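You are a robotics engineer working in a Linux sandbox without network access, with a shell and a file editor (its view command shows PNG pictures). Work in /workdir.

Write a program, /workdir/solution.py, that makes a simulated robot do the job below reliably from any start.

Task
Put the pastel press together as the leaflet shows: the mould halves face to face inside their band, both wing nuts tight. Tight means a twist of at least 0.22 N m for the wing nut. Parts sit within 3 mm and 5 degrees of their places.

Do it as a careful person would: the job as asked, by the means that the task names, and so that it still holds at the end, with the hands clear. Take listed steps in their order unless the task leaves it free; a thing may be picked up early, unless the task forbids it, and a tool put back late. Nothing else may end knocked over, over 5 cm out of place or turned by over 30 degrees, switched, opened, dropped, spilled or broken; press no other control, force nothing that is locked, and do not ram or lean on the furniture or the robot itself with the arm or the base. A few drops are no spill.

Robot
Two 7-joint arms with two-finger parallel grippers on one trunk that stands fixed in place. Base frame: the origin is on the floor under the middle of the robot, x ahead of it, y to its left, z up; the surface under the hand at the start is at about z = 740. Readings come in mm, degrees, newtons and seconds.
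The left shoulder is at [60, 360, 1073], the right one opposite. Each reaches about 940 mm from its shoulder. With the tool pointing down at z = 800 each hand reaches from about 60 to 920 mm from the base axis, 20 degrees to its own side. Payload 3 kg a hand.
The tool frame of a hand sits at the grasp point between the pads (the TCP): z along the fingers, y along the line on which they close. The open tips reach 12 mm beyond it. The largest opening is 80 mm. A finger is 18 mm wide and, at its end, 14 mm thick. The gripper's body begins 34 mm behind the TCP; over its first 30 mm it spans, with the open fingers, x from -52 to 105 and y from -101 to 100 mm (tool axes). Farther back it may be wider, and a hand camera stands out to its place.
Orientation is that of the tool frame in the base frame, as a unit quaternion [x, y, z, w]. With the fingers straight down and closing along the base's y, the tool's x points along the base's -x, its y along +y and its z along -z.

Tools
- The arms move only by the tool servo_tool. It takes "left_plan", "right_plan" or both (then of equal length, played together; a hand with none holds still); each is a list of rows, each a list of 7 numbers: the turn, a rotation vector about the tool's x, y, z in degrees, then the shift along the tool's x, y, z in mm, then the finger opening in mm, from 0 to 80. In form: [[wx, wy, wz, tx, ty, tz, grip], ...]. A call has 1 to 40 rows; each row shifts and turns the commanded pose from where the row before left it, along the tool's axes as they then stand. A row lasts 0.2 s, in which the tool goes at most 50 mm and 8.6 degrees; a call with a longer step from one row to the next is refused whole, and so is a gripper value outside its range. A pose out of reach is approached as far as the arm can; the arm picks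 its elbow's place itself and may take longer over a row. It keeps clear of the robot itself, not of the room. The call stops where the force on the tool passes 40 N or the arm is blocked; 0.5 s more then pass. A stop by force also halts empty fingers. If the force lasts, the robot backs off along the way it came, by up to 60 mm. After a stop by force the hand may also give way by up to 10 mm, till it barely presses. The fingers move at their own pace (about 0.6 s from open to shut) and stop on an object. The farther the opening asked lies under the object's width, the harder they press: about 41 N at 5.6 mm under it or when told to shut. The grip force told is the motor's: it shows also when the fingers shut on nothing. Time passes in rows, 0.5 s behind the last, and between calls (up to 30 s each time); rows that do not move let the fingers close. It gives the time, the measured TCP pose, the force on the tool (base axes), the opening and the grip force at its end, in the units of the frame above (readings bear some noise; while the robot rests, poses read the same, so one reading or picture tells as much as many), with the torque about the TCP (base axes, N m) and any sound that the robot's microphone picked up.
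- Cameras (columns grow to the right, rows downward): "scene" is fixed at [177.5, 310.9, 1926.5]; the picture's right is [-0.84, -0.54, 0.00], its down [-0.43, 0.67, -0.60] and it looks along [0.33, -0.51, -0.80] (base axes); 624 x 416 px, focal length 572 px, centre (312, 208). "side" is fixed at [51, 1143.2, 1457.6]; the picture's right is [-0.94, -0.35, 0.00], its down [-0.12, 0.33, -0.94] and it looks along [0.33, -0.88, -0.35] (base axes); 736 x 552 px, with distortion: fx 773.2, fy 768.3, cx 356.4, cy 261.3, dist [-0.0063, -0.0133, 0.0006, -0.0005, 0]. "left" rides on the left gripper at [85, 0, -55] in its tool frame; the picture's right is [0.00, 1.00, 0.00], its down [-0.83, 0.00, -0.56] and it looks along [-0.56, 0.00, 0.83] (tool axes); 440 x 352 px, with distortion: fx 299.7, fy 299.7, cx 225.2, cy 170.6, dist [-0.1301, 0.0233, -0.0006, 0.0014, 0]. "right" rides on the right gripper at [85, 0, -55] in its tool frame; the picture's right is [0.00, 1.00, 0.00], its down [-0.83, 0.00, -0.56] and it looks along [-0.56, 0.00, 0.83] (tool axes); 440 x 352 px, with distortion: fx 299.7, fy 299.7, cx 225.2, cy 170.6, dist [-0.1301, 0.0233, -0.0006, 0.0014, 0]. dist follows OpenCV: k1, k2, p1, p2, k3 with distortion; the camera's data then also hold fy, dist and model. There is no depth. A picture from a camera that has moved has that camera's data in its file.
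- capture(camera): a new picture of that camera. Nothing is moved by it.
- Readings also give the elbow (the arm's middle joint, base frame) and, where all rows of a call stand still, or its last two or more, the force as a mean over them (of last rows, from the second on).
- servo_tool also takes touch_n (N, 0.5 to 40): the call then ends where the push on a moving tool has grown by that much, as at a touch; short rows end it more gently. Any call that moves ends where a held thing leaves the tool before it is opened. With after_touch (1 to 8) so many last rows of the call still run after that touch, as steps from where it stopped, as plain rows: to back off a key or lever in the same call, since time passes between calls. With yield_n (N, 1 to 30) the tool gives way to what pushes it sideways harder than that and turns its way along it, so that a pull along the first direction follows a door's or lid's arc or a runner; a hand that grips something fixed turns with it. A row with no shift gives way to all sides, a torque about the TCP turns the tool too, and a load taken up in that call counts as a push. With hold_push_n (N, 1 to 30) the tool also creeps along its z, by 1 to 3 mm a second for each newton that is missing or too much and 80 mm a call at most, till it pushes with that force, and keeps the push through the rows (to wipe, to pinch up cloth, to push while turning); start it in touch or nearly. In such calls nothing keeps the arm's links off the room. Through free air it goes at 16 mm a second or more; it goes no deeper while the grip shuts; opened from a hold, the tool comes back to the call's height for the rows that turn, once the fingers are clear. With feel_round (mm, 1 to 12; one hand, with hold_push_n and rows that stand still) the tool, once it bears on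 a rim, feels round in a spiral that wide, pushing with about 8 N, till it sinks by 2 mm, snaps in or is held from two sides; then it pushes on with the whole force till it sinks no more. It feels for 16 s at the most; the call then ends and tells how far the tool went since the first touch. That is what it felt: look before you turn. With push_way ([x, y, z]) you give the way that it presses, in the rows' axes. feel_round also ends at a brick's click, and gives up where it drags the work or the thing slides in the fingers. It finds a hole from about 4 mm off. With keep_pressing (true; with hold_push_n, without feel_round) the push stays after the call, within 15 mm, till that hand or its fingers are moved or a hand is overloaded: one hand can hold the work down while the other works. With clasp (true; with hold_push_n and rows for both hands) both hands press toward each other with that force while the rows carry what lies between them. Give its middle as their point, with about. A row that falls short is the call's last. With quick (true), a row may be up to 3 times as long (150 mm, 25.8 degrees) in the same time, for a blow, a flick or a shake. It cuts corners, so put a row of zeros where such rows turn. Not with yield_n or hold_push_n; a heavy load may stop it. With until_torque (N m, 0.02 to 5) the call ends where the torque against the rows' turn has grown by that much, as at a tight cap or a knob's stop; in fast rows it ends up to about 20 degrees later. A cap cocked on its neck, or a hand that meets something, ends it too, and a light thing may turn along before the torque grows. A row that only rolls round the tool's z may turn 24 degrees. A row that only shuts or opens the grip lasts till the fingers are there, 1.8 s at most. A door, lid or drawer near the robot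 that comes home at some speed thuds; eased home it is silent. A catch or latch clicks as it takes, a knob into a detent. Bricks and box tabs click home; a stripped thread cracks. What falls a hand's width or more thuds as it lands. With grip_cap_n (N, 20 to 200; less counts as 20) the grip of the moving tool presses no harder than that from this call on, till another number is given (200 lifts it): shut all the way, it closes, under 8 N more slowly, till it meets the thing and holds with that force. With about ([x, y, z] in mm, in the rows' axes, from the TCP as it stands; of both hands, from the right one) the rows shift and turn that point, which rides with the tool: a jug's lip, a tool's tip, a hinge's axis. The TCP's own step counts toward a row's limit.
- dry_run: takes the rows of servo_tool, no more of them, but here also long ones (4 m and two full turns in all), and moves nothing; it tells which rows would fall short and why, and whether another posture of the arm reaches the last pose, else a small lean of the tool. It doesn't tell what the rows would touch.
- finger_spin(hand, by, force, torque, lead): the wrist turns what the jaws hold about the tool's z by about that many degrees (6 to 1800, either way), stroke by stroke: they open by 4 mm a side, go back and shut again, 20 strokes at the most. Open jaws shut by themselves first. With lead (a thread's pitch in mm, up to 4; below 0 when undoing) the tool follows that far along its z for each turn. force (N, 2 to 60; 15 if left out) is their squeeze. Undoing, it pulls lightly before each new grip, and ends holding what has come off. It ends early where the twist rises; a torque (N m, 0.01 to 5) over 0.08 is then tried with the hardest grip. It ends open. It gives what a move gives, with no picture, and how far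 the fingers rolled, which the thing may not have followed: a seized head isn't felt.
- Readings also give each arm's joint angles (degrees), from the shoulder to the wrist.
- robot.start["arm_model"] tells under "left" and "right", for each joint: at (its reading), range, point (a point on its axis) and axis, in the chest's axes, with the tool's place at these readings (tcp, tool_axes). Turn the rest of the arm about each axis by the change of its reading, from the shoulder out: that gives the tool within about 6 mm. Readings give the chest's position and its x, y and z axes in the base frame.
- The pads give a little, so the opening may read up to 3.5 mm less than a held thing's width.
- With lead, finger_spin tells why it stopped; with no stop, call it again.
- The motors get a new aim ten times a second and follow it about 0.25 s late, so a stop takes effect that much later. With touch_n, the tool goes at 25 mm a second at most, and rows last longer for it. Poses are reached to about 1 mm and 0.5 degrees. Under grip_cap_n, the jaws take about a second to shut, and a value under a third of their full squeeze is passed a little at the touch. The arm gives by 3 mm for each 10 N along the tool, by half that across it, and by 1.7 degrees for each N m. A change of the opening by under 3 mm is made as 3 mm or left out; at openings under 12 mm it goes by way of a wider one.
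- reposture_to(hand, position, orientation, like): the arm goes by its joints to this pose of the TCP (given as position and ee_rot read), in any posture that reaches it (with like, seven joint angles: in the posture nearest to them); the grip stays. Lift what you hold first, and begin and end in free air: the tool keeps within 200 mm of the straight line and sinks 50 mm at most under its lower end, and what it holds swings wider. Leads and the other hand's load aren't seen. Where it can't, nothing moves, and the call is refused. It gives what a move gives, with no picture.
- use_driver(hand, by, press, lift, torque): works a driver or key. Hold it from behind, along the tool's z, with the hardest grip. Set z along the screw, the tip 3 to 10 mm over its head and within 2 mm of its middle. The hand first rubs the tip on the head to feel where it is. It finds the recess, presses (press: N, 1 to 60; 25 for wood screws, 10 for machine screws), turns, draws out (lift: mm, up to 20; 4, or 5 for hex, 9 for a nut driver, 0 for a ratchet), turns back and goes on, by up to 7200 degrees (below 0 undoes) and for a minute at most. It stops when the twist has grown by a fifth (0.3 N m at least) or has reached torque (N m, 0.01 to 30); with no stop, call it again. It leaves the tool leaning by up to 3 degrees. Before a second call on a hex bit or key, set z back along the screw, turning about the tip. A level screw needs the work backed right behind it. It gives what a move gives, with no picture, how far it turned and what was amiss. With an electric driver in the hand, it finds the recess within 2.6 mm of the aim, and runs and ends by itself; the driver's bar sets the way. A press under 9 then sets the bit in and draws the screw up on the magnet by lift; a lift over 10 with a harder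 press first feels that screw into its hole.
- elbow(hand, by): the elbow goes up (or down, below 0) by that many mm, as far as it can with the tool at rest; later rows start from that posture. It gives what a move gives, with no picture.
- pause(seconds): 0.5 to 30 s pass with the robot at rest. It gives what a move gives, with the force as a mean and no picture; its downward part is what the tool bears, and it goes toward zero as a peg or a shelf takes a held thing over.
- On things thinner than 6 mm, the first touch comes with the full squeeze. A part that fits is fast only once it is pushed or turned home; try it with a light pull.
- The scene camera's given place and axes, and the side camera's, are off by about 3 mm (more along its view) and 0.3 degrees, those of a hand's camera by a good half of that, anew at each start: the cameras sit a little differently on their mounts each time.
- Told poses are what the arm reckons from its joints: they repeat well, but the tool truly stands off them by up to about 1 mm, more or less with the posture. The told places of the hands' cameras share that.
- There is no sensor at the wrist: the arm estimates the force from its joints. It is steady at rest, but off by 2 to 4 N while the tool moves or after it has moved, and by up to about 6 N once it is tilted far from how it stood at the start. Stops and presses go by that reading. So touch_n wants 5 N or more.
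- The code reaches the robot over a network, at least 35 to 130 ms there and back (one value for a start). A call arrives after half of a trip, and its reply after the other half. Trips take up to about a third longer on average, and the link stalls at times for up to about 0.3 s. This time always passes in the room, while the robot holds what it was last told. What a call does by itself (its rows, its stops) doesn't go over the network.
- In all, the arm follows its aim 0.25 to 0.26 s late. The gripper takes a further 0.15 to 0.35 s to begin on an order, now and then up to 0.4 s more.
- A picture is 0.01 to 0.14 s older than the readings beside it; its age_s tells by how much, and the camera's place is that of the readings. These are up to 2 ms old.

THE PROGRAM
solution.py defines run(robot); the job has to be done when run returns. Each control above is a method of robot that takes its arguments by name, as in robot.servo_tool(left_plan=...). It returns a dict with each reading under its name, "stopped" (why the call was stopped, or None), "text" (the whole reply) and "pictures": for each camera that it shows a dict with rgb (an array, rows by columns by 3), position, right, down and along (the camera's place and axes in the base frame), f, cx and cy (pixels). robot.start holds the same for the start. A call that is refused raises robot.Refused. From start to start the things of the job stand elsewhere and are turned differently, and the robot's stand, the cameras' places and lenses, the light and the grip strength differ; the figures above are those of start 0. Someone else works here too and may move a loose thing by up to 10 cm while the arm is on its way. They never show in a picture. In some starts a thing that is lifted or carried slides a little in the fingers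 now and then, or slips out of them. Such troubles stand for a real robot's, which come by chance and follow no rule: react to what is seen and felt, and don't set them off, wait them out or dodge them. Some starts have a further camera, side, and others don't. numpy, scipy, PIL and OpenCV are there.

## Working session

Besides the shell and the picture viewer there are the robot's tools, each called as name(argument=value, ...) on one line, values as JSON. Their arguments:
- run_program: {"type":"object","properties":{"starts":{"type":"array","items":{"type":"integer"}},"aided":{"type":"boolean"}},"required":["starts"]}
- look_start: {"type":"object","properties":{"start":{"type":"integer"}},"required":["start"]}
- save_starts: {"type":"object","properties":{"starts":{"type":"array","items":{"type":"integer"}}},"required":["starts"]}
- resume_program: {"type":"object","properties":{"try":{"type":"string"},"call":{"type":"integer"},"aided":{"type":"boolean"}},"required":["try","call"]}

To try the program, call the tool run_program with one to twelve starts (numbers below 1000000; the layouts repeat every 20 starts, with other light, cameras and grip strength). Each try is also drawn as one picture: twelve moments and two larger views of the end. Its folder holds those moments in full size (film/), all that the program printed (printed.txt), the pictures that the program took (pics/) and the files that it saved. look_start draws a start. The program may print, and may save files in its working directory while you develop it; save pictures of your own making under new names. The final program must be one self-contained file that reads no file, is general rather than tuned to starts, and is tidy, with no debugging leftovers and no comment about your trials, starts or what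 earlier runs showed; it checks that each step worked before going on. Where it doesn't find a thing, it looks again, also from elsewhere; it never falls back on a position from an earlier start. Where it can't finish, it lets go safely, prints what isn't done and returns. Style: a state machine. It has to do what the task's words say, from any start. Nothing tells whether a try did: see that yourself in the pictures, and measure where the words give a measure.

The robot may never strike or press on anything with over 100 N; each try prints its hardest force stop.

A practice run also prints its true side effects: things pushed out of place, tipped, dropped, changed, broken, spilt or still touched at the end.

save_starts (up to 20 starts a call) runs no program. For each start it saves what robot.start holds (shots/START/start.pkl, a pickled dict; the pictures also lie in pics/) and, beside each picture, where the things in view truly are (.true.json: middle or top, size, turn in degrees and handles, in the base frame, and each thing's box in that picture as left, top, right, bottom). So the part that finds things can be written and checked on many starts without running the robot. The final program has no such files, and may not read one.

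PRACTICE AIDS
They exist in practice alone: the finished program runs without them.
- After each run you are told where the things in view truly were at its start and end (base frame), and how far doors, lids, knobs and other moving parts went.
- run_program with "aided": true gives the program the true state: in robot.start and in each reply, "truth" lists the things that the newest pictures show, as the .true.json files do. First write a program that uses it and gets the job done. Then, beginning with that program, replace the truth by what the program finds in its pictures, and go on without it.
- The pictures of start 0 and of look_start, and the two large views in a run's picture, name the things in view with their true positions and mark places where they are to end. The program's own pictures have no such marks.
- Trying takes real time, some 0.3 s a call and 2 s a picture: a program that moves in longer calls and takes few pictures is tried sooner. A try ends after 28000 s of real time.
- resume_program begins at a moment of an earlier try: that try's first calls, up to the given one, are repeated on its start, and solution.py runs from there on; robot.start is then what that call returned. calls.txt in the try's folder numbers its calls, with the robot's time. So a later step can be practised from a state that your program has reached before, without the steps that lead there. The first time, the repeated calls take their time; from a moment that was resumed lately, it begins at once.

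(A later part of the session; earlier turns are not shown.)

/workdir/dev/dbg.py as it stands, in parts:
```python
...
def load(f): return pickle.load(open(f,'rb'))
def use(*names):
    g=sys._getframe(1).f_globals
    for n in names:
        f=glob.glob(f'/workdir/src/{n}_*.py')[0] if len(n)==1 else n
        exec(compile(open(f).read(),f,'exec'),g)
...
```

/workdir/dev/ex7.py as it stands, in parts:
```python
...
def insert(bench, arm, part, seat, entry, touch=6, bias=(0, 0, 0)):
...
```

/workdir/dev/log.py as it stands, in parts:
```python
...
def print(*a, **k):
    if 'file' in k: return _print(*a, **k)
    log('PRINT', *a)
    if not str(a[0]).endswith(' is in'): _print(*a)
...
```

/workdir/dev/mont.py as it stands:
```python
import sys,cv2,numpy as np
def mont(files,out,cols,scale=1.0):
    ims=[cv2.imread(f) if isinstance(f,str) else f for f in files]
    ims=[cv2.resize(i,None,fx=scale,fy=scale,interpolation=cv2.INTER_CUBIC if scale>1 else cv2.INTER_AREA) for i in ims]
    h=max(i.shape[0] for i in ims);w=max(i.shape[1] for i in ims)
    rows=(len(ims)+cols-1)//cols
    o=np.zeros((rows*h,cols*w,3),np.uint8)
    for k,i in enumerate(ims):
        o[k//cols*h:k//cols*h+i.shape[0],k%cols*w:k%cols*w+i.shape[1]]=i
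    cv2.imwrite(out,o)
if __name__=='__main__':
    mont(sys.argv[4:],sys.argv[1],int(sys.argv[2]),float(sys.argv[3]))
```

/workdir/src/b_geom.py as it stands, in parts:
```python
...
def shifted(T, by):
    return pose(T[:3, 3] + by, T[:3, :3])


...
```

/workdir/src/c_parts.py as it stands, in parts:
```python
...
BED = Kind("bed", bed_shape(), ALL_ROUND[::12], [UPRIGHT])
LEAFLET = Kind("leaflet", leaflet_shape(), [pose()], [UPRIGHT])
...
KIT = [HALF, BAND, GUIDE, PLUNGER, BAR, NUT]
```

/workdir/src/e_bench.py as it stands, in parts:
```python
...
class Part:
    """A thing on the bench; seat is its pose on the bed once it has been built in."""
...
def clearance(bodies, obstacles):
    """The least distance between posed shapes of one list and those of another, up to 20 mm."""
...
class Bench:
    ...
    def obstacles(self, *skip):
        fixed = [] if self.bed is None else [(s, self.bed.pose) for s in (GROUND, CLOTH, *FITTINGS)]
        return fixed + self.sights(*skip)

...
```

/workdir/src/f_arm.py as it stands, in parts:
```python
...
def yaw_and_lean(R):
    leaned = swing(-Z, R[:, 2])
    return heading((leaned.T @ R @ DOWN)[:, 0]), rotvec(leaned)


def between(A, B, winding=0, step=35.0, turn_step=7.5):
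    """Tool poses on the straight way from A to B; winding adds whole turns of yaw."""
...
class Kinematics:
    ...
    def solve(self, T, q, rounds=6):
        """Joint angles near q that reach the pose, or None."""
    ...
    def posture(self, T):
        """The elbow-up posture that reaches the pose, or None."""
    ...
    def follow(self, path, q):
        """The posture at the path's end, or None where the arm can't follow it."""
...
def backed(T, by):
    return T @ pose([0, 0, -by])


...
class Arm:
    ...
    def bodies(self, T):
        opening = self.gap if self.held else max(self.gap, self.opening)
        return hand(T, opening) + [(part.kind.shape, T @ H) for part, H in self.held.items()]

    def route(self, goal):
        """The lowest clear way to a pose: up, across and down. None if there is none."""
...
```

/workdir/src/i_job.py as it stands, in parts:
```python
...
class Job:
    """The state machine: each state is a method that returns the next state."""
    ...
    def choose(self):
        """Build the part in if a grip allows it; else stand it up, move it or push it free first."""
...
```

```bash
cd /workdir; for r in 016 017 018; do echo == $r; cut -c1-170 runs/${r}*/printed.txt | tail -22; done; tail -32 runs/018*/solution.py
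```

```text
== 016
== 017
== 018
Traceback (most recent call last):
  File "solution.py", line 1203, in run
    put(bench, arm, part, turn(unit(np.cross(up, Z)), angle(up, Z) - 25) @ part.pose[:3, :3], part.middle); continue
    ~~~^^^^^^^^^^^^^^^^^^^^^^^^^^^^^^^^^^^^^^^^^^^^^^^^^^^^^^^^^^^^^^^^^^^^^^^^^^^^^^^^^^^^^^^^^^^^^^^^^^^
  File "solution.py", line 1142, in put
    arm.travel(shifted(goal, 12 * Z)); in_hand(bench, arm, part)
    ~~~~~~~~~~^^^^^^^^^^^^^^^^^^^^^^^
  File "solution.py", line 752, in travel
    raise Setback("there is no clear way")
<run_path>.Setback: there is no clear way
    return pose(p, np.stack([x, side, z], 1))

def run(robot):
    robot, bench, arm = resume(robot, STATE)
    n1, part = [p for p in bench.parts if p.kind is NUT]
    trials = [(20, -1, 21), (25, -1, 20), (30, -1, 19.5), (20, 0.5, 21), (15, 0, 22), (20, -1, 19), (20, -1, 23)]
    for k, (t, h, zc) in enumerate(trials):
        if find(robot, bench, arm, part): break
        arm.opening = 56
        arm.travel(tilted(part, t, 20, zc)); arm.move(tilted(part, t, h, zc), 4)
        arm.set_opening(0); arm.held[part] = inv(arm.tool) @ part.pose; g0 = arm.gap; z0 = arm.tool[2, 3] - tilted(part, t, 0, zc)[2, 3]
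        P = arm.aim
        ok = arm.move(shifted(P, 14 * Z), 5); ok = ok and arm.servo([shifted(P, 14 * Z + 10 * X * (j % 2)) for j in range(7)]); arm.look()
        log('TRIAL', t, h, zc, 'z', round(z0, 1), 'gap', g0, arm.gap, ok, arm.force)
        if ok and k < len(trials) - 1:
            arm.move(shifted(P, 1.5 * Z), 3)
        elif ok:
            up = part.pose[:3, 2]
            put(bench, arm, part, turn(unit(np.cross(up, Z)), angle(up, Z) - 25) @ part.pose[:3, :3], part.middle); continue
        arm.set_opening(56); arm.held = {}
        arm.move(arm.aim @ pose([0, 0, -45]))
    for r in (25, 30, 35, 40, 45):
        if not find(robot, bench, arm, part): break
        G = pose([0, 0, 17], downward(90))
        if abs(wrap(yaw_and_lean((part.pose @ G)[:3, :3])[0] - 30)) > 90: G = G @ pose(R=turn(Z, 180))
        arm.opening = 56; arm.travel(shifted(part.pose @ G, 30 * Z)); arm.move(part.pose @ G, 5); arm.set_opening(0); arm.held[part] = inv(G)
        arm.move(shifted(arm.aim, 20 * Z))
        R = downward(90) @ turn(Y, r); R = R if R[2, 0] > 0 else downward(90) @ turn(Y, -r)
        log('RESIDUAL', r)
        put(bench, arm, part, R @ arm.held[part][:3, :3], np.array([600, -480, 0.]))

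STATE = b'gASVtBAAAAAAAAB9lCiMBXBhcnRzlF2UKCiMCm1vdWxkIGhhbGaUjBZudW1weS5fY29yZS5tdWx0aWFycmF5lIwMX3JlY29uc3RydWN0lJOUjAVudW1weZSMB25kYXJyYXmUk5RLAIWUQwFilIeUUpQoSwFLBEsEhpRoB4wFZHR5cGWUk5SMAmY4lImIh5RSlChLA4wBPJROTk5K/////0r/////SwB0lGKJQ4AShoEZ5Ylzv7PaSRvo/++/Q7hpNMleJ781HUdfn+iGQBSQhyPo/+8/QgTjqOaJc79fEN+hr98AP3saaMbZr3LA1SpI9spRAb9xX+YDkVknv6QkMPf//+8/Kk/nCkG/h0AAAAAAAAAAAAAAAAAAAAAAAAAAAAAAAAAAAAAAAADwP5R0lGJOTnSUKGgDaAZoCUsAhZRoC4eUUpQoSwFLBEsEhpRoE4lDgJ+GgRnliXM/s9pJG+j/7z9DuGk0yV4nvzUdR1+f6IZAFJCHI+j/77/PBOOo5olzP18Q36Gv3wA/expoxtmvcsDYKkj2ylEBP3Ff5gORWSc/pCQw9///7z8qT+cKQb+HQAAAAAAAAAAAAAAAAAAAAAAAAAAAAAAAAAAAAAAAAPA/lHSUYk5OdJQojARiYW5klGgGaAlLAIWUaAuHlFKUKEsBSwRLBIaUaBCMAmY4lImIh5RSlChLA2gUTk5OSv////9K/////0sAdJRiiUOANsq4s7Rhcz8KzkWF6P/vPzOmEmCi3AE/O/BDxu7qhkC8MTXh5v/vv+eyFUOoYXM/SKiOeX6BVD/oOHH7gsVywOytpFXCgFQ/VKBLNXT3BL+H7jJb/v/vPzrv+ug5lohAAAAAAAAAAAAAAAAAAAAAAAAAAAAAAAAAAAAAAAAA8D+UdJRiTk50lCiMBWd1aWRllGgGaAlLAIWUaAuHlFKUKEsBSwRLBIaUaCeJQ4BPuijB8ShzPyxN7Vjm/+8/lgR3EgZVWr/yG78ZTuSGQBNohgnm/++/9zDJTRImcz+MBrcXIuxbv7IMX7NennLAxbUvFojMW7+R1u+RYHZaP+YC9T76/+8/z9YajiOdiUAAAAAAAAAAAAAAAAAAAAAAAAAAAAAAAAAAAAAAAADwP5R0lGJOTnSUKIwHcGx1bmdlcpRoBmgJSwCFlGgLh5RSlChLAUsESwSGlGgniUOAlewwx9b8cT8Qmy6o6//vP+wkUiRsPDa/9SLMiFbmhkB3ih3E6//vvxzwhEjg/HE/C9pVyF8uGz82Bm5FnL1wwLojxAlNkhs/kcWvYbo0Nj/GITbe///vP1PlRQXJ1IhAAAAAAAAAAAAAAAAAAAAAAAAAAAAAAAAAAAAAAAAA8D+UdJRiTk50lChoNGgGaAlLAIWUaAuHlFKUKEsBSwRLBIaUaCeJQ4CV7DDH1vxxPxCbLqjr/+8/7CRSJGw8Nr9sMs1XbeeGQHeKHcTr/++/HPCESOD8cT8L2lXIXy4bPxjQzQubrXLAuiPECU2SGz+Rxa9hujQ2P8YhNt7//+8/sI20ss/UiEAAAAAAAAAAAAAAAAAAAAAAAAAAAAAAAAAAAAAAAADwP5R0lGJOTnSUKGg0aAZoCUsAhZRoC4eUUpQoSwFLBEsEhpRoJ4lDgJXsMMfW/HE/EJsuqOv/7z/sJFIkbDw2v+JBziaE6IZAd4odxOv/778c8IRI4PxxPwvaVchfLhs/+pkt0pmddMC6I8QJTZIbP5HFr2G6NDY/xiE23v//7z8ONiNg1tSIQAAAAAAAAAAAAAAAAAAAAAAAAAAAAAAAAAAAAAAAAPA/lHSUYk5OdJQojANiYXKUaAZoCUsAhZRoC4eUUpQoSwFLBEsEhpRoEIwCZjiUiYiHlFKUKEsDaBROTk5K/////0r/////SwB0lGKJQ4Br/UVnk2FzP/+RpWHo/+8/bdYmAHwVOL8f1SozKeiGQL5NGoPo/++/Rq1RYZ1hcz+L8NbxIU0aPxpc8Q0fq3LAxFPUUcDBGj+1vCZTcw04P++sC9n//+8/2IBM86VrikAAAAAAAAAAAAAAAAAAAAAAAAAAAAAAAAAAAAAAAADwP5R0lGJOTnSUKIwId2luZyBudXSUaAZoCUsAhZRoC4eUUpQoSwFLBEsEhpRoEIwCZjiUiYiHlFKUKEsDaBROTk5K/////0r/////SwB0lGKJQ4AJheZykRB9P8ZWFQzL/+8/b/PvcGstOb9ZZKEHrOCGQFi58jDL/++/xu0gv5sQfT8AftKS59cZP6QB1Fs/qmzASMDwo66OGj97IJVehSE5P+StxdX//+8/wln4W5fbikAAAAAAAAAAAAAAAAAAAAAAAAAAAAAAAAAAAAAAAADwP5R0lGJOTnSUKGhWaAZoCUsAhZRoC4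eUUpQoSwFLBEsEhpRoEIwCZjiUiYiHlFKUKEsDaBROTk5K/////0r/////SwB0lGKJQ4CwXAlu8XHuvx6CEKsRtdO/aVTmOFY5Vz+xJ320d76CQJooKfeEc0G/fra0Oz6YeT9jYFfC1v/vP+GIQKFGyn7AQZ2qax2107/12RicyHHuPwC7K27SBXm/kUbaNnLIh0AAAAAAAAAAAAAAAAAAAAAAAAAAAAAAAAAAAAAAAADwP5R0lGJOTnSUKIwDYmVklGgGaAlLAIWUaAuHlFKUKEsBSwRLBIaUaF2JQ4AJheZykRB9P8ZWFQzL/+8/b/PvcGstOb8Ht85E+uSGQFi58jDL/++/xu0gv5sQfT8AftKS59cZP+z38RFEtXLASMDwo66OGj97IJVehSE5P+StxdX//+8/EwJ05qV7h0AAAAAAAAAAAAAAAAAAAAAAAAAAAAAAAAAAAAAAAADwP5R0lGJOTnSUZYwFbW91bnSUaAZoCUsAhZRoC4eUUpQoSwFLBEsEhpRoE4lDgLV1vFMQcVS/shdjJYp06r98IAa32ADiv1BarJB1hlVAy481E/v/7z81T23A7p1gv10lnUQJAUk/zianvoqS7L+2VipIgQhdvysgk/LTAOK/ra7EYYt06j/1HAYsgvBLwAAAAAAAAAAAAAAAAAAAAAAAAAAAAAAAAAAAAAAAAPA/lHSUYowGb2Zmc2V0lGgGaAlLAIWUaAuHlFKUKEsBSwOFlGgTiUMYAHAD2oCH5r8A3lrELKbmvwCANcnHxe8/lHSUYowHb3BlbmluZ5RLOIwFc3RhcnSUfZQojAlhcm1fbW9kZWyUfZQojARsZWZ0lH2UKIwCYXSUXZQoR0BCkeuFHrhSR0Aq8KPXCj1xR0ARKPXCj1wpR0Bb7XCj1wo9R7/zhR64UeuFR0BLa4UeuFHsR0BFB64UeuFIZYwFcmFuZ2WUXZQoXZQoR8BkgAAAAAAAR0BkgAAAAAAAZV2UKEfAWMAAAAAAAEdAWMAAAAAAAGVdlChHwGSAAAAAAABHQGSAAAAAAABlXZQoR0AYAAAAAAAAR0BlwAAAAAAAZV2UKEfAZIAAAAAAAEdAZIAAAAAAAGVdlChHwECAAAAAAABHQGZgAAAAAABlXZQoR8BqIAAAAAAAR0BdwAAAAAAAZWWMBXBvaW50lF2UKF2UKEdATgAAAAAAAEdAdoAAAAAAAEcAAAAAAAAAAGVdlChHQE4AAAAAAABHQHaAAAAAAABHAAAAAAAAAABlXZQoR0BdrMzMzMzNR0BzuZmZmZmaR0BzNMzMzMzNZV2UKEdAZlZmZmZmZkdAcGTMzMzMzUdAcgMzMzMzM2VdlChHQHwGZmZmZmZHQDWzMzMzMzNHQGDTMzMzMzNlXZQoR0B8BmZmZmZmR0A1szMzMzMzR0Bg0zMzMzMzZV2UKEdAgA8zMzMzM0fAQqZmZmZmZkdAO5mZmZmZmmVljARheGlzlF2UKF2UKEcAAAAAAAAAAEcAAAAAAAAAAEe/8AAAAAAAAGVdlChHP+NSVGCqZMNHP+mB19v0h/1HAAAAAAAAAABlXZQoR7/Hwb2lEZzgRz/B/y5I6KceR7/vHrhR64UfZV2UKEc/5R+KCQLeAUc/6Adfb9If80e/kdFOO801qGVdlChHv+Nwo9cKPXFHP+GETQE6kqNHP+JqfvnbItFlXZQoRz/la7mMfigkRz/nxdY4hllLRwAAAAAAAAAAZV2UKEe/M6kqMFUyYUc/Kjbi6xxDLUc/8AAAAAAAAGVljAZzbGlkZXOUXZQoiYmJiYmJiWWMA3RjcJRdlChHQIAPMzMzMzNHwEKmZmZmZmZHwFIZmZmZmZpljAl0b29sX2F4ZXOUXZQoXZQoR7/wAAAAAAAAR79DqSowVTJhR78zqSowVTJhZV2UKEe/Q6kqMFUyYUc/8AAAAAAAAEe/Kjbi6xxDLWVdlChHPzOpKjBVMmFHvyo24uscQy1Hv/AAAAAAAABlZXWMBXJpZ2h0lH2UKGiKXZQoR8Ax/XCj1wo9R8AyoUeuFHrhR7/UeuFHrhR7R0Bg2zMzMzMzR7++uFHrhR64R0BP4UeuFHrhR8AyT1wo9cKPZWiMXZQoXZQoR8BkgAAAAAAAR0BkgAAAAAAAZV2UKEfAWMAAAAAAAEdAWMAAAAAAAGVdlChHwGSAAAAAAABHQGSAAAAAAABlXZQoR0AYAAAAAAAAR0BlwAAAAAAAZV2UKEfAZIAAAAAAAEdAZIAAAAAAAGVdlChHwECAAAAAAABHQGZgAAAAAABlXZQoR8BqIAAAAAAAR0BdwAAAAAAAZWVolV2UKF2UKEdATgAAAAAAAEfAdoAAAAAAAEcAAAAAAAAAAGVdlChHQE4AAAAAAABHwHaAAAAAAABHAA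AAAAAAAABlXZQoR8BCAAAAAAAAR8B0jMzMzMzNR0BytmZmZmZmZV2UKEdAQxmZmZmZmkfAdhZmZmZmZkdAdFzMzMzMzWVdlChHQHj+ZmZmZmZHwH2MzMzMzM1HQGzDMzMzMzNlXZQoR0B4/mZmZmZmR8B9jMzMzMzNR0BswzMzMzMzZV2UKEdAfjgAAAAAAEfAf0ZmZmZmZkdAXsZmZmZmZmVlaJ5dlChdlChHAAAAAAAAAABHAAAAAAAAAABHP/AAAAAAAABlXZQoRz/TxQSBbwBpRz/ub2lEZzgdRwAAAAAAAAAAZV2UKEe/03F1jiGWU0c/uURnOB19v0c/7lK9PDYRNGVdlChHP9QW8AaNuLtHP+5hfBvaURpHP119v0h/y5JlXZQoRz/rQ5WBBiTdR7/R+kP+XJHRR7/cSBbwBo25ZV2UKEc/1AgxJul41Uc/7mPxQSBbwEe/Gjbi6xxDLWVdlChHPxo24uscQy1Hvyo24uscQy1Hv/AAAAAAAABlZWinXZQoiYmJiYmJiWVoqV2UKEdAfjgAAAAAAEfAf0ZmZmZmZkdANxmZmZmZmmVoq12UKF2UKEe/8AAAAAAAAEe/U6kqMFUyYUe/Gjbi6xxDLWVdlChHv1OpKjBVMmFHP/AAAAAAAABHvyo24uscQy1lXZQoRz8aNuLrHEMtR78qNuLrHEMtR7/wAAAAAAAAZWV1dYwOY2hlc3QgcG9zaXRpb26UXZQoR7+5mZmZmZmaR4AAAAAAAAAAR0CQxAAAAAAAZYwKY2hlc3QgYXhlc5RdlChdlChHP/AAAAAAAABHPzo24uscQy1HAAAAAAAAAABlXZQoR786NuLrHEMtRz/wAAAAAAAARwAAAAAAAAAAZV2UKEcAAAAAAAAAAEcAAAAAAAAAAEc/8AAAAAAAAGVldXUu'
```

```bash
cd /workdir; for r in 015 016 017; do echo == $r; wc -l runs/${r}*/log.txt; grep -v "^  \[" runs/${r}*/log.txt | cut -c1-110 | tail -14; done; grep -h "until_torque" runs/017*/log.txt | sed 's/.*{/{/; s/->.*yaw/yaw/; s/lean.*Tq/Tq/' | cut -c1-120 | tail -16
```

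```text
== 015
28 runs/015_start0/log.txt
[ 731.7 -229.1  875.9] yaw -111.10 lean [-0.41 -0.42] ['fingers rolled: 1120.0', 'strokes: 7'] {'stopped': Non
[{'name': 'wing nut', 'centre': [732.0, -230.0, 872.0], 'size': [44.0, 18.0, 23.0], 'yaw': -23.0, 'tilt': 0, '
[ 732.1 -229.3  873. ] yaw -29.29 lean [-0.31 -0.27] ['fingers rolled: 311.0', 'strokes: 3', 'stopped: the gri
[{'name': 'wing nut', 'centre': [732.0, -230.0, 870.0], 'size': [44.0, 18.0, 23.0], 'yaw': 6.0, 'tilt': 0, 'fo
[{'name': 'wing nut', 'centre': [732.0, -230.0, 870.0], 'size': [44.0, 18.0, 23.0], 'yaw': 0.0, 'tilt': 0, 'fo
[{'name': 'wing nut', 'centre': [732.0, -230.0, 870.0], 'size': [44.0, 18.0, 23.0], 'yaw': 0.0, 'tilt': 0, 'fo
== 016
136 runs/016_start0/log.txt
TQ 1605 0.58 0.48 [-7.1 15.7  5.5] 876.0 
TQ 1620 0.5 0.41 [-9.4 19.3  2.1] 876.0 
TQ open -0.13
TQ 1635 -0.17 -0.16 [ 8.5  3.4 -0.6] 871.6 
TQ 1650 -0.12 -0.08 [ 7.5  3.2 -1.8] 871.6 
TQ 1665 -0.15 -0.15 [ 6.7  3.2 -1.2] 871.5 
TQ 1680 -0.14 -0.14 [ 8.4  2.7 -1. ] 871.4 
TQ 1695 -0.1 -0.1 [ 7.1  5.4 -1.4] 871.4 
TQ 1710 -0.05 -0.05 [ 8.2  2.6 -1.4] 871.4 
TQ 1725 -0.09 -0.04 [9.  2.2 1.2] 871.4 
TQ 1740 0.48 0.48 [ 6.6 -0.3  1.6] 871.1 
TQ 1755 2.09 2.07 [ 9.6 -0.3  0. ] 871.4 
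TQ open -0.1
[{'name': 'wing nut', 'centre': [735.0, -231.0, 870.0], 'size': [44.0, 18.0, 23.0], 'yaw': -155.0, 'tilt': 0, 
== 017
128 runs/017_start0/log.txt
ROLL -7.3
ROLL -0.0
FIT  wing nut [ 599.06 -492.94  759.57] rv [ -7.39 117.16 133.57] d [-1.7  -0.13 -0.23] dr [ 1.37 -4.93 -0.34]
ROLL -5.0
FIT  wing nut [ 599.02 -492.96  759.62] rv [ -6.17 117.85 134.38] d [-0.04 -0.02  0.05] dr [-0.02  1.28  0.23]
ROLL -3.7
FIT  wing nut [ 598.99 -492.98  759.68] rv [ -6.23 117.78 134.21] d [-0.03 -0.02  0.06] dr [-0.03 -0.14 -0.1 ]
ROLL -3.9
FIT  wing nut [ 598.81 -491.67  763.8 ] rv [-14.39 112.18 132.34] d [ 0.26  1.67 -9.57] dr [ 1.74 -7.16  0.44]
Q [ 599.47 -494.35  775.07] yaw 92.59 lean [21.27  2.32] [ -28.24   34.99   10.44  116.78   20.93   39.99 -129
FIT hand wing nut [ 598.2  -485.23  766.15] rv [ -3.81  30.03 169.8 ] d [ 0.04 -0.08 -0.17] dr [-0.23 -0.03  0
H [-1.86  0.08 23.07] rv [ -91.71 -110.34   33.21]
FIT  wing nut [ 596.92 -480.37  751.57] rv [  0.04   0.01 166.54] d [-1.56  0.11  0.11] dr [-0.01  0.03 -5.72]
STATE up call 90
{'until_torque': 0.28} yaw -95.84 Tq [-0.11  0.35 -0.19] gap 28.6  
{'until_torque': 0.28} yaw -95.43 Tq [-0.34  0.25 -0.22] gap 28.9  
{'until_torque': 0.28} yaw -95.59 Tq [-0.33  0.34 -0.09] gap 27.8  
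{'until_torque': 0.28} yaw -95.91 Tq [-0.12  0.13 -0.07] gap 27.8  
{'until_torque': 0.28} yaw -95.43 Tq [-0.14  0.25 -0.04] gap 28.1  
{'until_torque': 0.28} yaw -95.68 Tq [-0.12  0.25 -0.05] gap 28.3  
{'until_torque': 0.28} yaw -95.68 Tq [-0.15  0.58 -0.03] gap 28.3  
{'until_torque': 0.28} yaw -95.27 Tq [-0.14  0.31 -0.18] gap 27.8  
{'until_torque': 0.28} yaw -52.98 Tq [ 0.03  0.15 -0.08] gap 23.9  ['stopped in row 10 (right hand): the torque grew by 
```

```bash
cd /workdir; grep -A16 "until_torque.*stopped" runs/017*/log.txt | sed 's/->.*yaw/yaw/; s/lean.*Tq/Tq/' | cut -c1-130 | head -30; grep "TQ" runs/016*/log.txt | awk '{print $2,$3}' | tail -32 | tr '\n' ';'; ls runs/021*/pics | head -3; grep -il leaflet *.md *.txt 2>/dev/null; ls /workdir /workdir/*.png
```

```text
  [21] r n10 {'until_torque': 0.28} yaw -52.98 Tq [ 0.03  0.15 -0.08] gap 23.9  ['stopped in row 10 (right hand): the torque grew 
  [22] look v1 tool-read [-0.47  0.98  0.09]
[{'name': 'wing nut', 'centre': [732.0, -230.0, 870.0], 'size': [44.0, 18.0, 23.0], 'yaw': -18.0, 'tilt': 0, 'foot_top_z': [859.0,
  [23] r n2  yaw -57.90 Tq [ 0.08  0.15 -0.19] gap 28.3  
  [24] r n3  yaw -57.80 Tq [-0.02  0.16 -0.21] gap 28.3  
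TQ -57.8 -57.8 -0.19 -0.21 28.3
  [25] r n2  yaw -63.34 Tq [ 0.09  0.28 -0.18] gap 28.3  
  [26] r n3  yaw -63.18 Tq [ 0.08  0.28 -0.18] gap 28.3  
TQ -62.8 -63.2 -0.18 -0.18 28.3
  [27] r n2  yaw -68.24 Tq [-0.25  0.26 -0.14] gap 28.3  
  [28] r n3  yaw -68.24 Tq [-0.25  0.26 -0.15] gap 28.3  
TQ -67.8 -68.2 -0.14 -0.15 28.3
  [29] r n2  yaw -71.86 Tq [-0.19  0.26  0.7 ] gap 29.1  
  [30] r n3  yaw -72.02 Tq [-0.18  0.26  0.55] gap 28.6  
TQ -72.8 -72.0 0.7 0.55 28.6
  [31] look v2 tool-read [-0.33  0.04 -0.17]
[{'name': 'wing nut', 'centre': [732.0, -230.0, 870.0], 'size': [44.0, 18.0, 23.0], 'yaw': -20.0, 'tilt': 0, 'foot_top_z': [859.0,
1335 -0.21;1350 -0.07;1365 -0.1;1380 -0.09;1395 -0.2;1410 -0.05;1425 -0.26;1440 0.15;open -0.1;1455 0.35;1470 0.75;1485 0.87;1500 0.71;1515 -0.26;1530 -0.59;1545 -0.88;1560 -0.37;1575 0.23;1590 0.48;1605 0.58;1620 0.5;open -0.13;1635 -0.17;1650 -0.12;1665 -0.15;1680 -0.14;1695 -0.1;1710 -0.05;1725 -0.09;1740 0.48;1755 2.09;open -0.1;000_left.json
000_left.png
000_right.json
/workdir:
dev
pics
runs
shots
solution.py
src
start0
tmpls: cannot access '/workdir/*.png': No such file or directory
```

```bash
cd /workdir; cat dev/plan.py dev/dbg.py | cut -c1-220
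```

```text
import sys; sys.path.insert(0,'/workdir/dev')
from det2 import *
use('a','b','c','d','e','f','g','h')
NAMES = {'mould half': HALF, 'steel mould band': BAND, 'red plunger guide': GUIDE, 'beech plunger': PLUNGER, 'black press bar': BAR, 'wing nut': NUT, 'press bed': BED}
K={k.name:k for k in KIT+[BED,LEAFLET]}
class Rb: pass
def bench_of(s):
    B=Bench(); f=f'tmp/found{200+s}.pkl'
    if glob.glob(f): B.parts=[Part(K[n],T) for n,T in load(f)]
    else:
        for t in truth(s):
            if t['name'] in NAMES:
                k=NAMES[t['name']]; R=turn(Z,t['yaw'])
                if t['tilt']>45: R=R@turn(X,t['tilt'])@turn(Z,17*(k is NUT))
                elif t['tilt']: R=R@turn(Y,-t['tilt'])
                mid=k.shape.middle.copy()
                if k is BED: mid[2]=61
                B.parts.append(Part(k,pose(np.array(t['centre'])-R@mid,R)))
        B.parts.append(Part(LEAFLET,[p for p in B.parts if p.kind is BED][0].pose@pose([180,116,-11])))
    B.bed=[p for p in B.parts if p.kind is BED][0]
    r=Rb(); r.start=load(f'shots/{s}/start.pkl')
    return B,[Arm(r,'right',B),Arm(r,'left',B)]
def tl(T): y,l=yaw_and_lean(T[:3,:3]); return f'y{y:.0f}t{np.linalg.norm(l):.0f}'
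if __name__=='__main__':
  for s in map(int,sys.argv[1:]):
    B,arms=bench_of(s); r=f'{s}:'; t0=time.time()
    for kind in KIT:
        for n,seat in enumerate(kind.seats):
            if not B.loose(kind): continue
            sv=pose([0,18.5,14]) if kind is HALF and n else seat
            part=min(B.loose(kind),key=lambda p:np.linalg.norm(p.middle-arms[0].kin.shoulder)+500*(p.tilt>45)); r+=' '+kind.name[:4]
            vp=max(viewpoints(a,part)[0] for a in arms); r+=f'(V{vp:.1f})' if vp<2.2 else ''
            for it in range(4):
                if direct_take(arms[0],part,sv): break
                for up in (True,False):
                    take=None if kind is NUT and 10<abs(part.tilt-90)<70 or (not up and part.tilt<45) else staging_take(arms,part,sv,up)
                    if take: break
                if take:
                    H=inv(take.tool)@part.pose; T=good_landing(take.arm,arms[0],part,sv,H,take.opening,free_spots(B,part),up)
                    r+=f"[{take.arm.side[0]}{'U' if up else 'S'} {tl(take.tool)}>{tl(T@inv(H))} {T[0,3]:.0f},{T[1,3]:.0f}]"
                    part.pose=stood(B,kind,T) if up else T; continue
                sh=shove(arms,part)
                if not sh: r+='[STUCK]'; break
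                w=unit((sh[2]-sh[1])[:3,3]); r+=f'[shove{sh[0].side[0]} {heading(w):.0f} {tl(sh[1])}]'
                part.pose=B.resting(kind.shape,squared(kind,part.pose)[:3,:3],part.middle+50*w)
            part.seat=seat; part.pose=B.bed.pose@seat
    print(r,round(time.time()-t0),'s',flush=True)
import sys,pickle,glob,json,time
sys.path.insert(0,'/workdir/dev')
from mont import mont
def load(f): return pickle.load(open(f,'rb'))
def use(*names):
    g=sys._getframe(1).f_globals
    for n in names:
        f=glob.glob(f'/workdir/src/{n}_*.py')[0] if len(n)==1 else n
        exec(compile(open(f).read(),f,'exec'),g)
def draw(view,items,scale=2,others=(),crop=None,gain=1.0):
    import cv2,numpy as np
    im=cv2.resize(np.clip(view.rgb[...,::-1]*gain,0,255).astype(np.uint8),None,fx=scale,fy=scale,interpolation=cv2.INTER_CUBIC)
    cols=[(0,255,0),(0,0,255),(255,255,0),(255,0,255),(0,255,255),(255,128,0)];allp=[]
    for k,(sh,T) in enumerate(items):
        p,_=view.edges(sh,T,others)
        q=(view.project(p@T[:3,:3].T+T[:3,3])+.5)*scale-.5;allp.append(q)
        for u in q: cv2.circle(im,(int(round(u[0]*8)),int(round(u[1]*8))),8,cols[k%6],-1,cv2.LINE_AA,3)
    if crop:
        q=np.vstack(allp);c=q.mean(0) if len(q) else np.array(im.shape[1::-1])/2
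        x=int(np.clip(c[0]-crop[0]/2,0,max(0,im.shape[1]-crop[0])));y=int(np.clip(c[1]-crop[1]/2,0,max(0,im.shape[0]-crop[1])))
        im=im[y:y+crop[1],x:x+crop[0]]
    return im
```

```bash
cd /workdir; cat > dev/ws.py <<'E'
import sys; sys.path.insert(0,'/workdir/dev')
from dbg import *
use('a','b','c','d','e','f','g','h','i')
np.set_printoptions(precision=1, suppress=True, linewidth=200)
K={k.name:k for k in KIT+[BED,LEAFLET]}
class Rb: Refused=KeyError
def world(run,call):
    d=glob.glob(f'/workdir/runs/{run}*')[0]; S=load(sorted(glob.glob(f'{d}/state_{call:04d}_*.pkl'))[-1])
    r=Rb(); r.start=load(f'/workdir/shots/{int(d.split("start")[-1])%20}/start.pkl'); r.start.update(S['start']); job=Job(r); B=job.bench
    for n,T,seat in S['parts']:
        p=Part(K[n],T); p.seat=seat; B.parts.append(p)
    B.bed=[p for p in B.parts if p.kind is BED][0]
    for a,m in zip(job.arms,S['arms']): a.mount,a.offset,a.opening=m
    job.steps=job.steps[len(job.steps)-S['steps']:]; job.part=None if S['part'] is None else B.parts[S['part']]
    return job
def tl(T): y,l=yaw_and_lean(T[:3,:3]); return f'{T[:3,3]} y{y:.0f} {l[:2]}'
def put(arm,T): arm.tool=arm.aim=T; arm.joints=arm.kin.posture(T)
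E
cat > tmp/x.py <<'E'
import sys; sys.path.insert(0,'/workdir/dev')
from ws import *
job=world('021',241); job.choose(); t=job.take; a=t.arm; print(tl(t.tool),t.opening,job.stand_up)
put(a,a.parked); a.gap=a.opening=t.opening; G=backed(t.tool,45); print(a.kin.posture(G))
for h in (0,15,30,60,100): print(h,clearance(a.bodies(shifted(G,h*Z)),job.bench.obstacles()))
for w in (0,1,-1):
    b=shifted(G,(1030-G[2,3])*Z); print(w,a.kin.follow(between(a.aim,b,w,25)+between(b,G,step=15),a.joints))
print(a.route(G) is not None)
E
python3 tmp/x.py
```

```text
[ 577.8 -446.8  764.2] y-88 [-20.   -0.6] 57 True
[ 10.4  24.7 -15.7 131.7 -32.1  25.9 113.6]
0 20.0
15 20.0
30 20.0
60 20.0
100 20.0
0 None
1 None
-1 None
False
```

```bash
cd /workdir; cat >> tmp/x.py <<'E'
b=shifted(G,(1030-G[2,3])*Z); q=a.joints
for T in between(a.aim,b,0,25)+between(b,G,step=15):
    q=a.kin.solve(T,q); print(tl(T),q)
    if q is None: break
print(a.kin.limits)
E
python3 tmp/x.py | tail -32 | awk 'NR%2==1'
```

```text
[ 518.9 -460.5 1030. ] y-35 [-8.  -0.2] [-19.8 -11.4   9.5 138.3  -7.6  51.4  29.5]
[ 531.9 -454.1 1030. ] y-47 [-10.7  -0.3] [-20.8  -9.6  12.2 136.5 -10.8  51.3  45. ]
[ 544.9 -447.6 1030. ] y-59 [-13.3  -0.4] [-21.5  -7.6  14.7 134.4 -14.3  51.7  60.7]
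[ 557.9 -441.1 1030. ] y-71 [-16.   -0.5] [-22.   -5.6  16.8 132.2 -18.1  52.4  76.4]
[ 570.9 -434.6 1030. ] y-82 [-18.7  -0.6] [-22.   -3.3  18.6 129.8 -22.   53.5  92.1]
[ 577.3 -431.4 1015.1] y-88 [-20.   -0.6] [-22.   -0.9  19.3 129.4 -25.   52.6 101.1]
[ 577.3 -431.4  985.3] y-88 [-20.   -0.6] [-22.1   1.9  19.2 130.8 -27.6  49.1 103.9]
[ 577.3 -431.4  955.5] y-88 [-20.   -0.6] [-22.1   5.   18.9 131.8 -30.7  45.9 107. ]
[ 577.3 -431.4  925.7] y-88 [-20.   -0.6] [-22.    8.5  18.3 132.3 -34.3  42.9 110.4]
[ 577.3 -431.4  895.9] y-88 [-20.   -0.6] [-21.5  12.3  17.3 132.3 -38.2  40.1 114.1]
[ 577.3 -431.4  866.1] y-88 [-20.   -0.6] [-20.8  16.3  16.  131.9 -42.3  37.6 117.9]
[ 577.3 -431.4  836.3] y-88 [-20.   -0.6] [-19.8  20.5  14.4 131.  -46.4  35.3 121.7]
[ 577.3 -431.4  806.5] y-88 [-20.   -0.6] [-18.6  24.8  12.5 129.7 -50.4  33.2 125.5]
 [ -99.   99.]
 [   6.  174.]
 [ -33.  179.]
```

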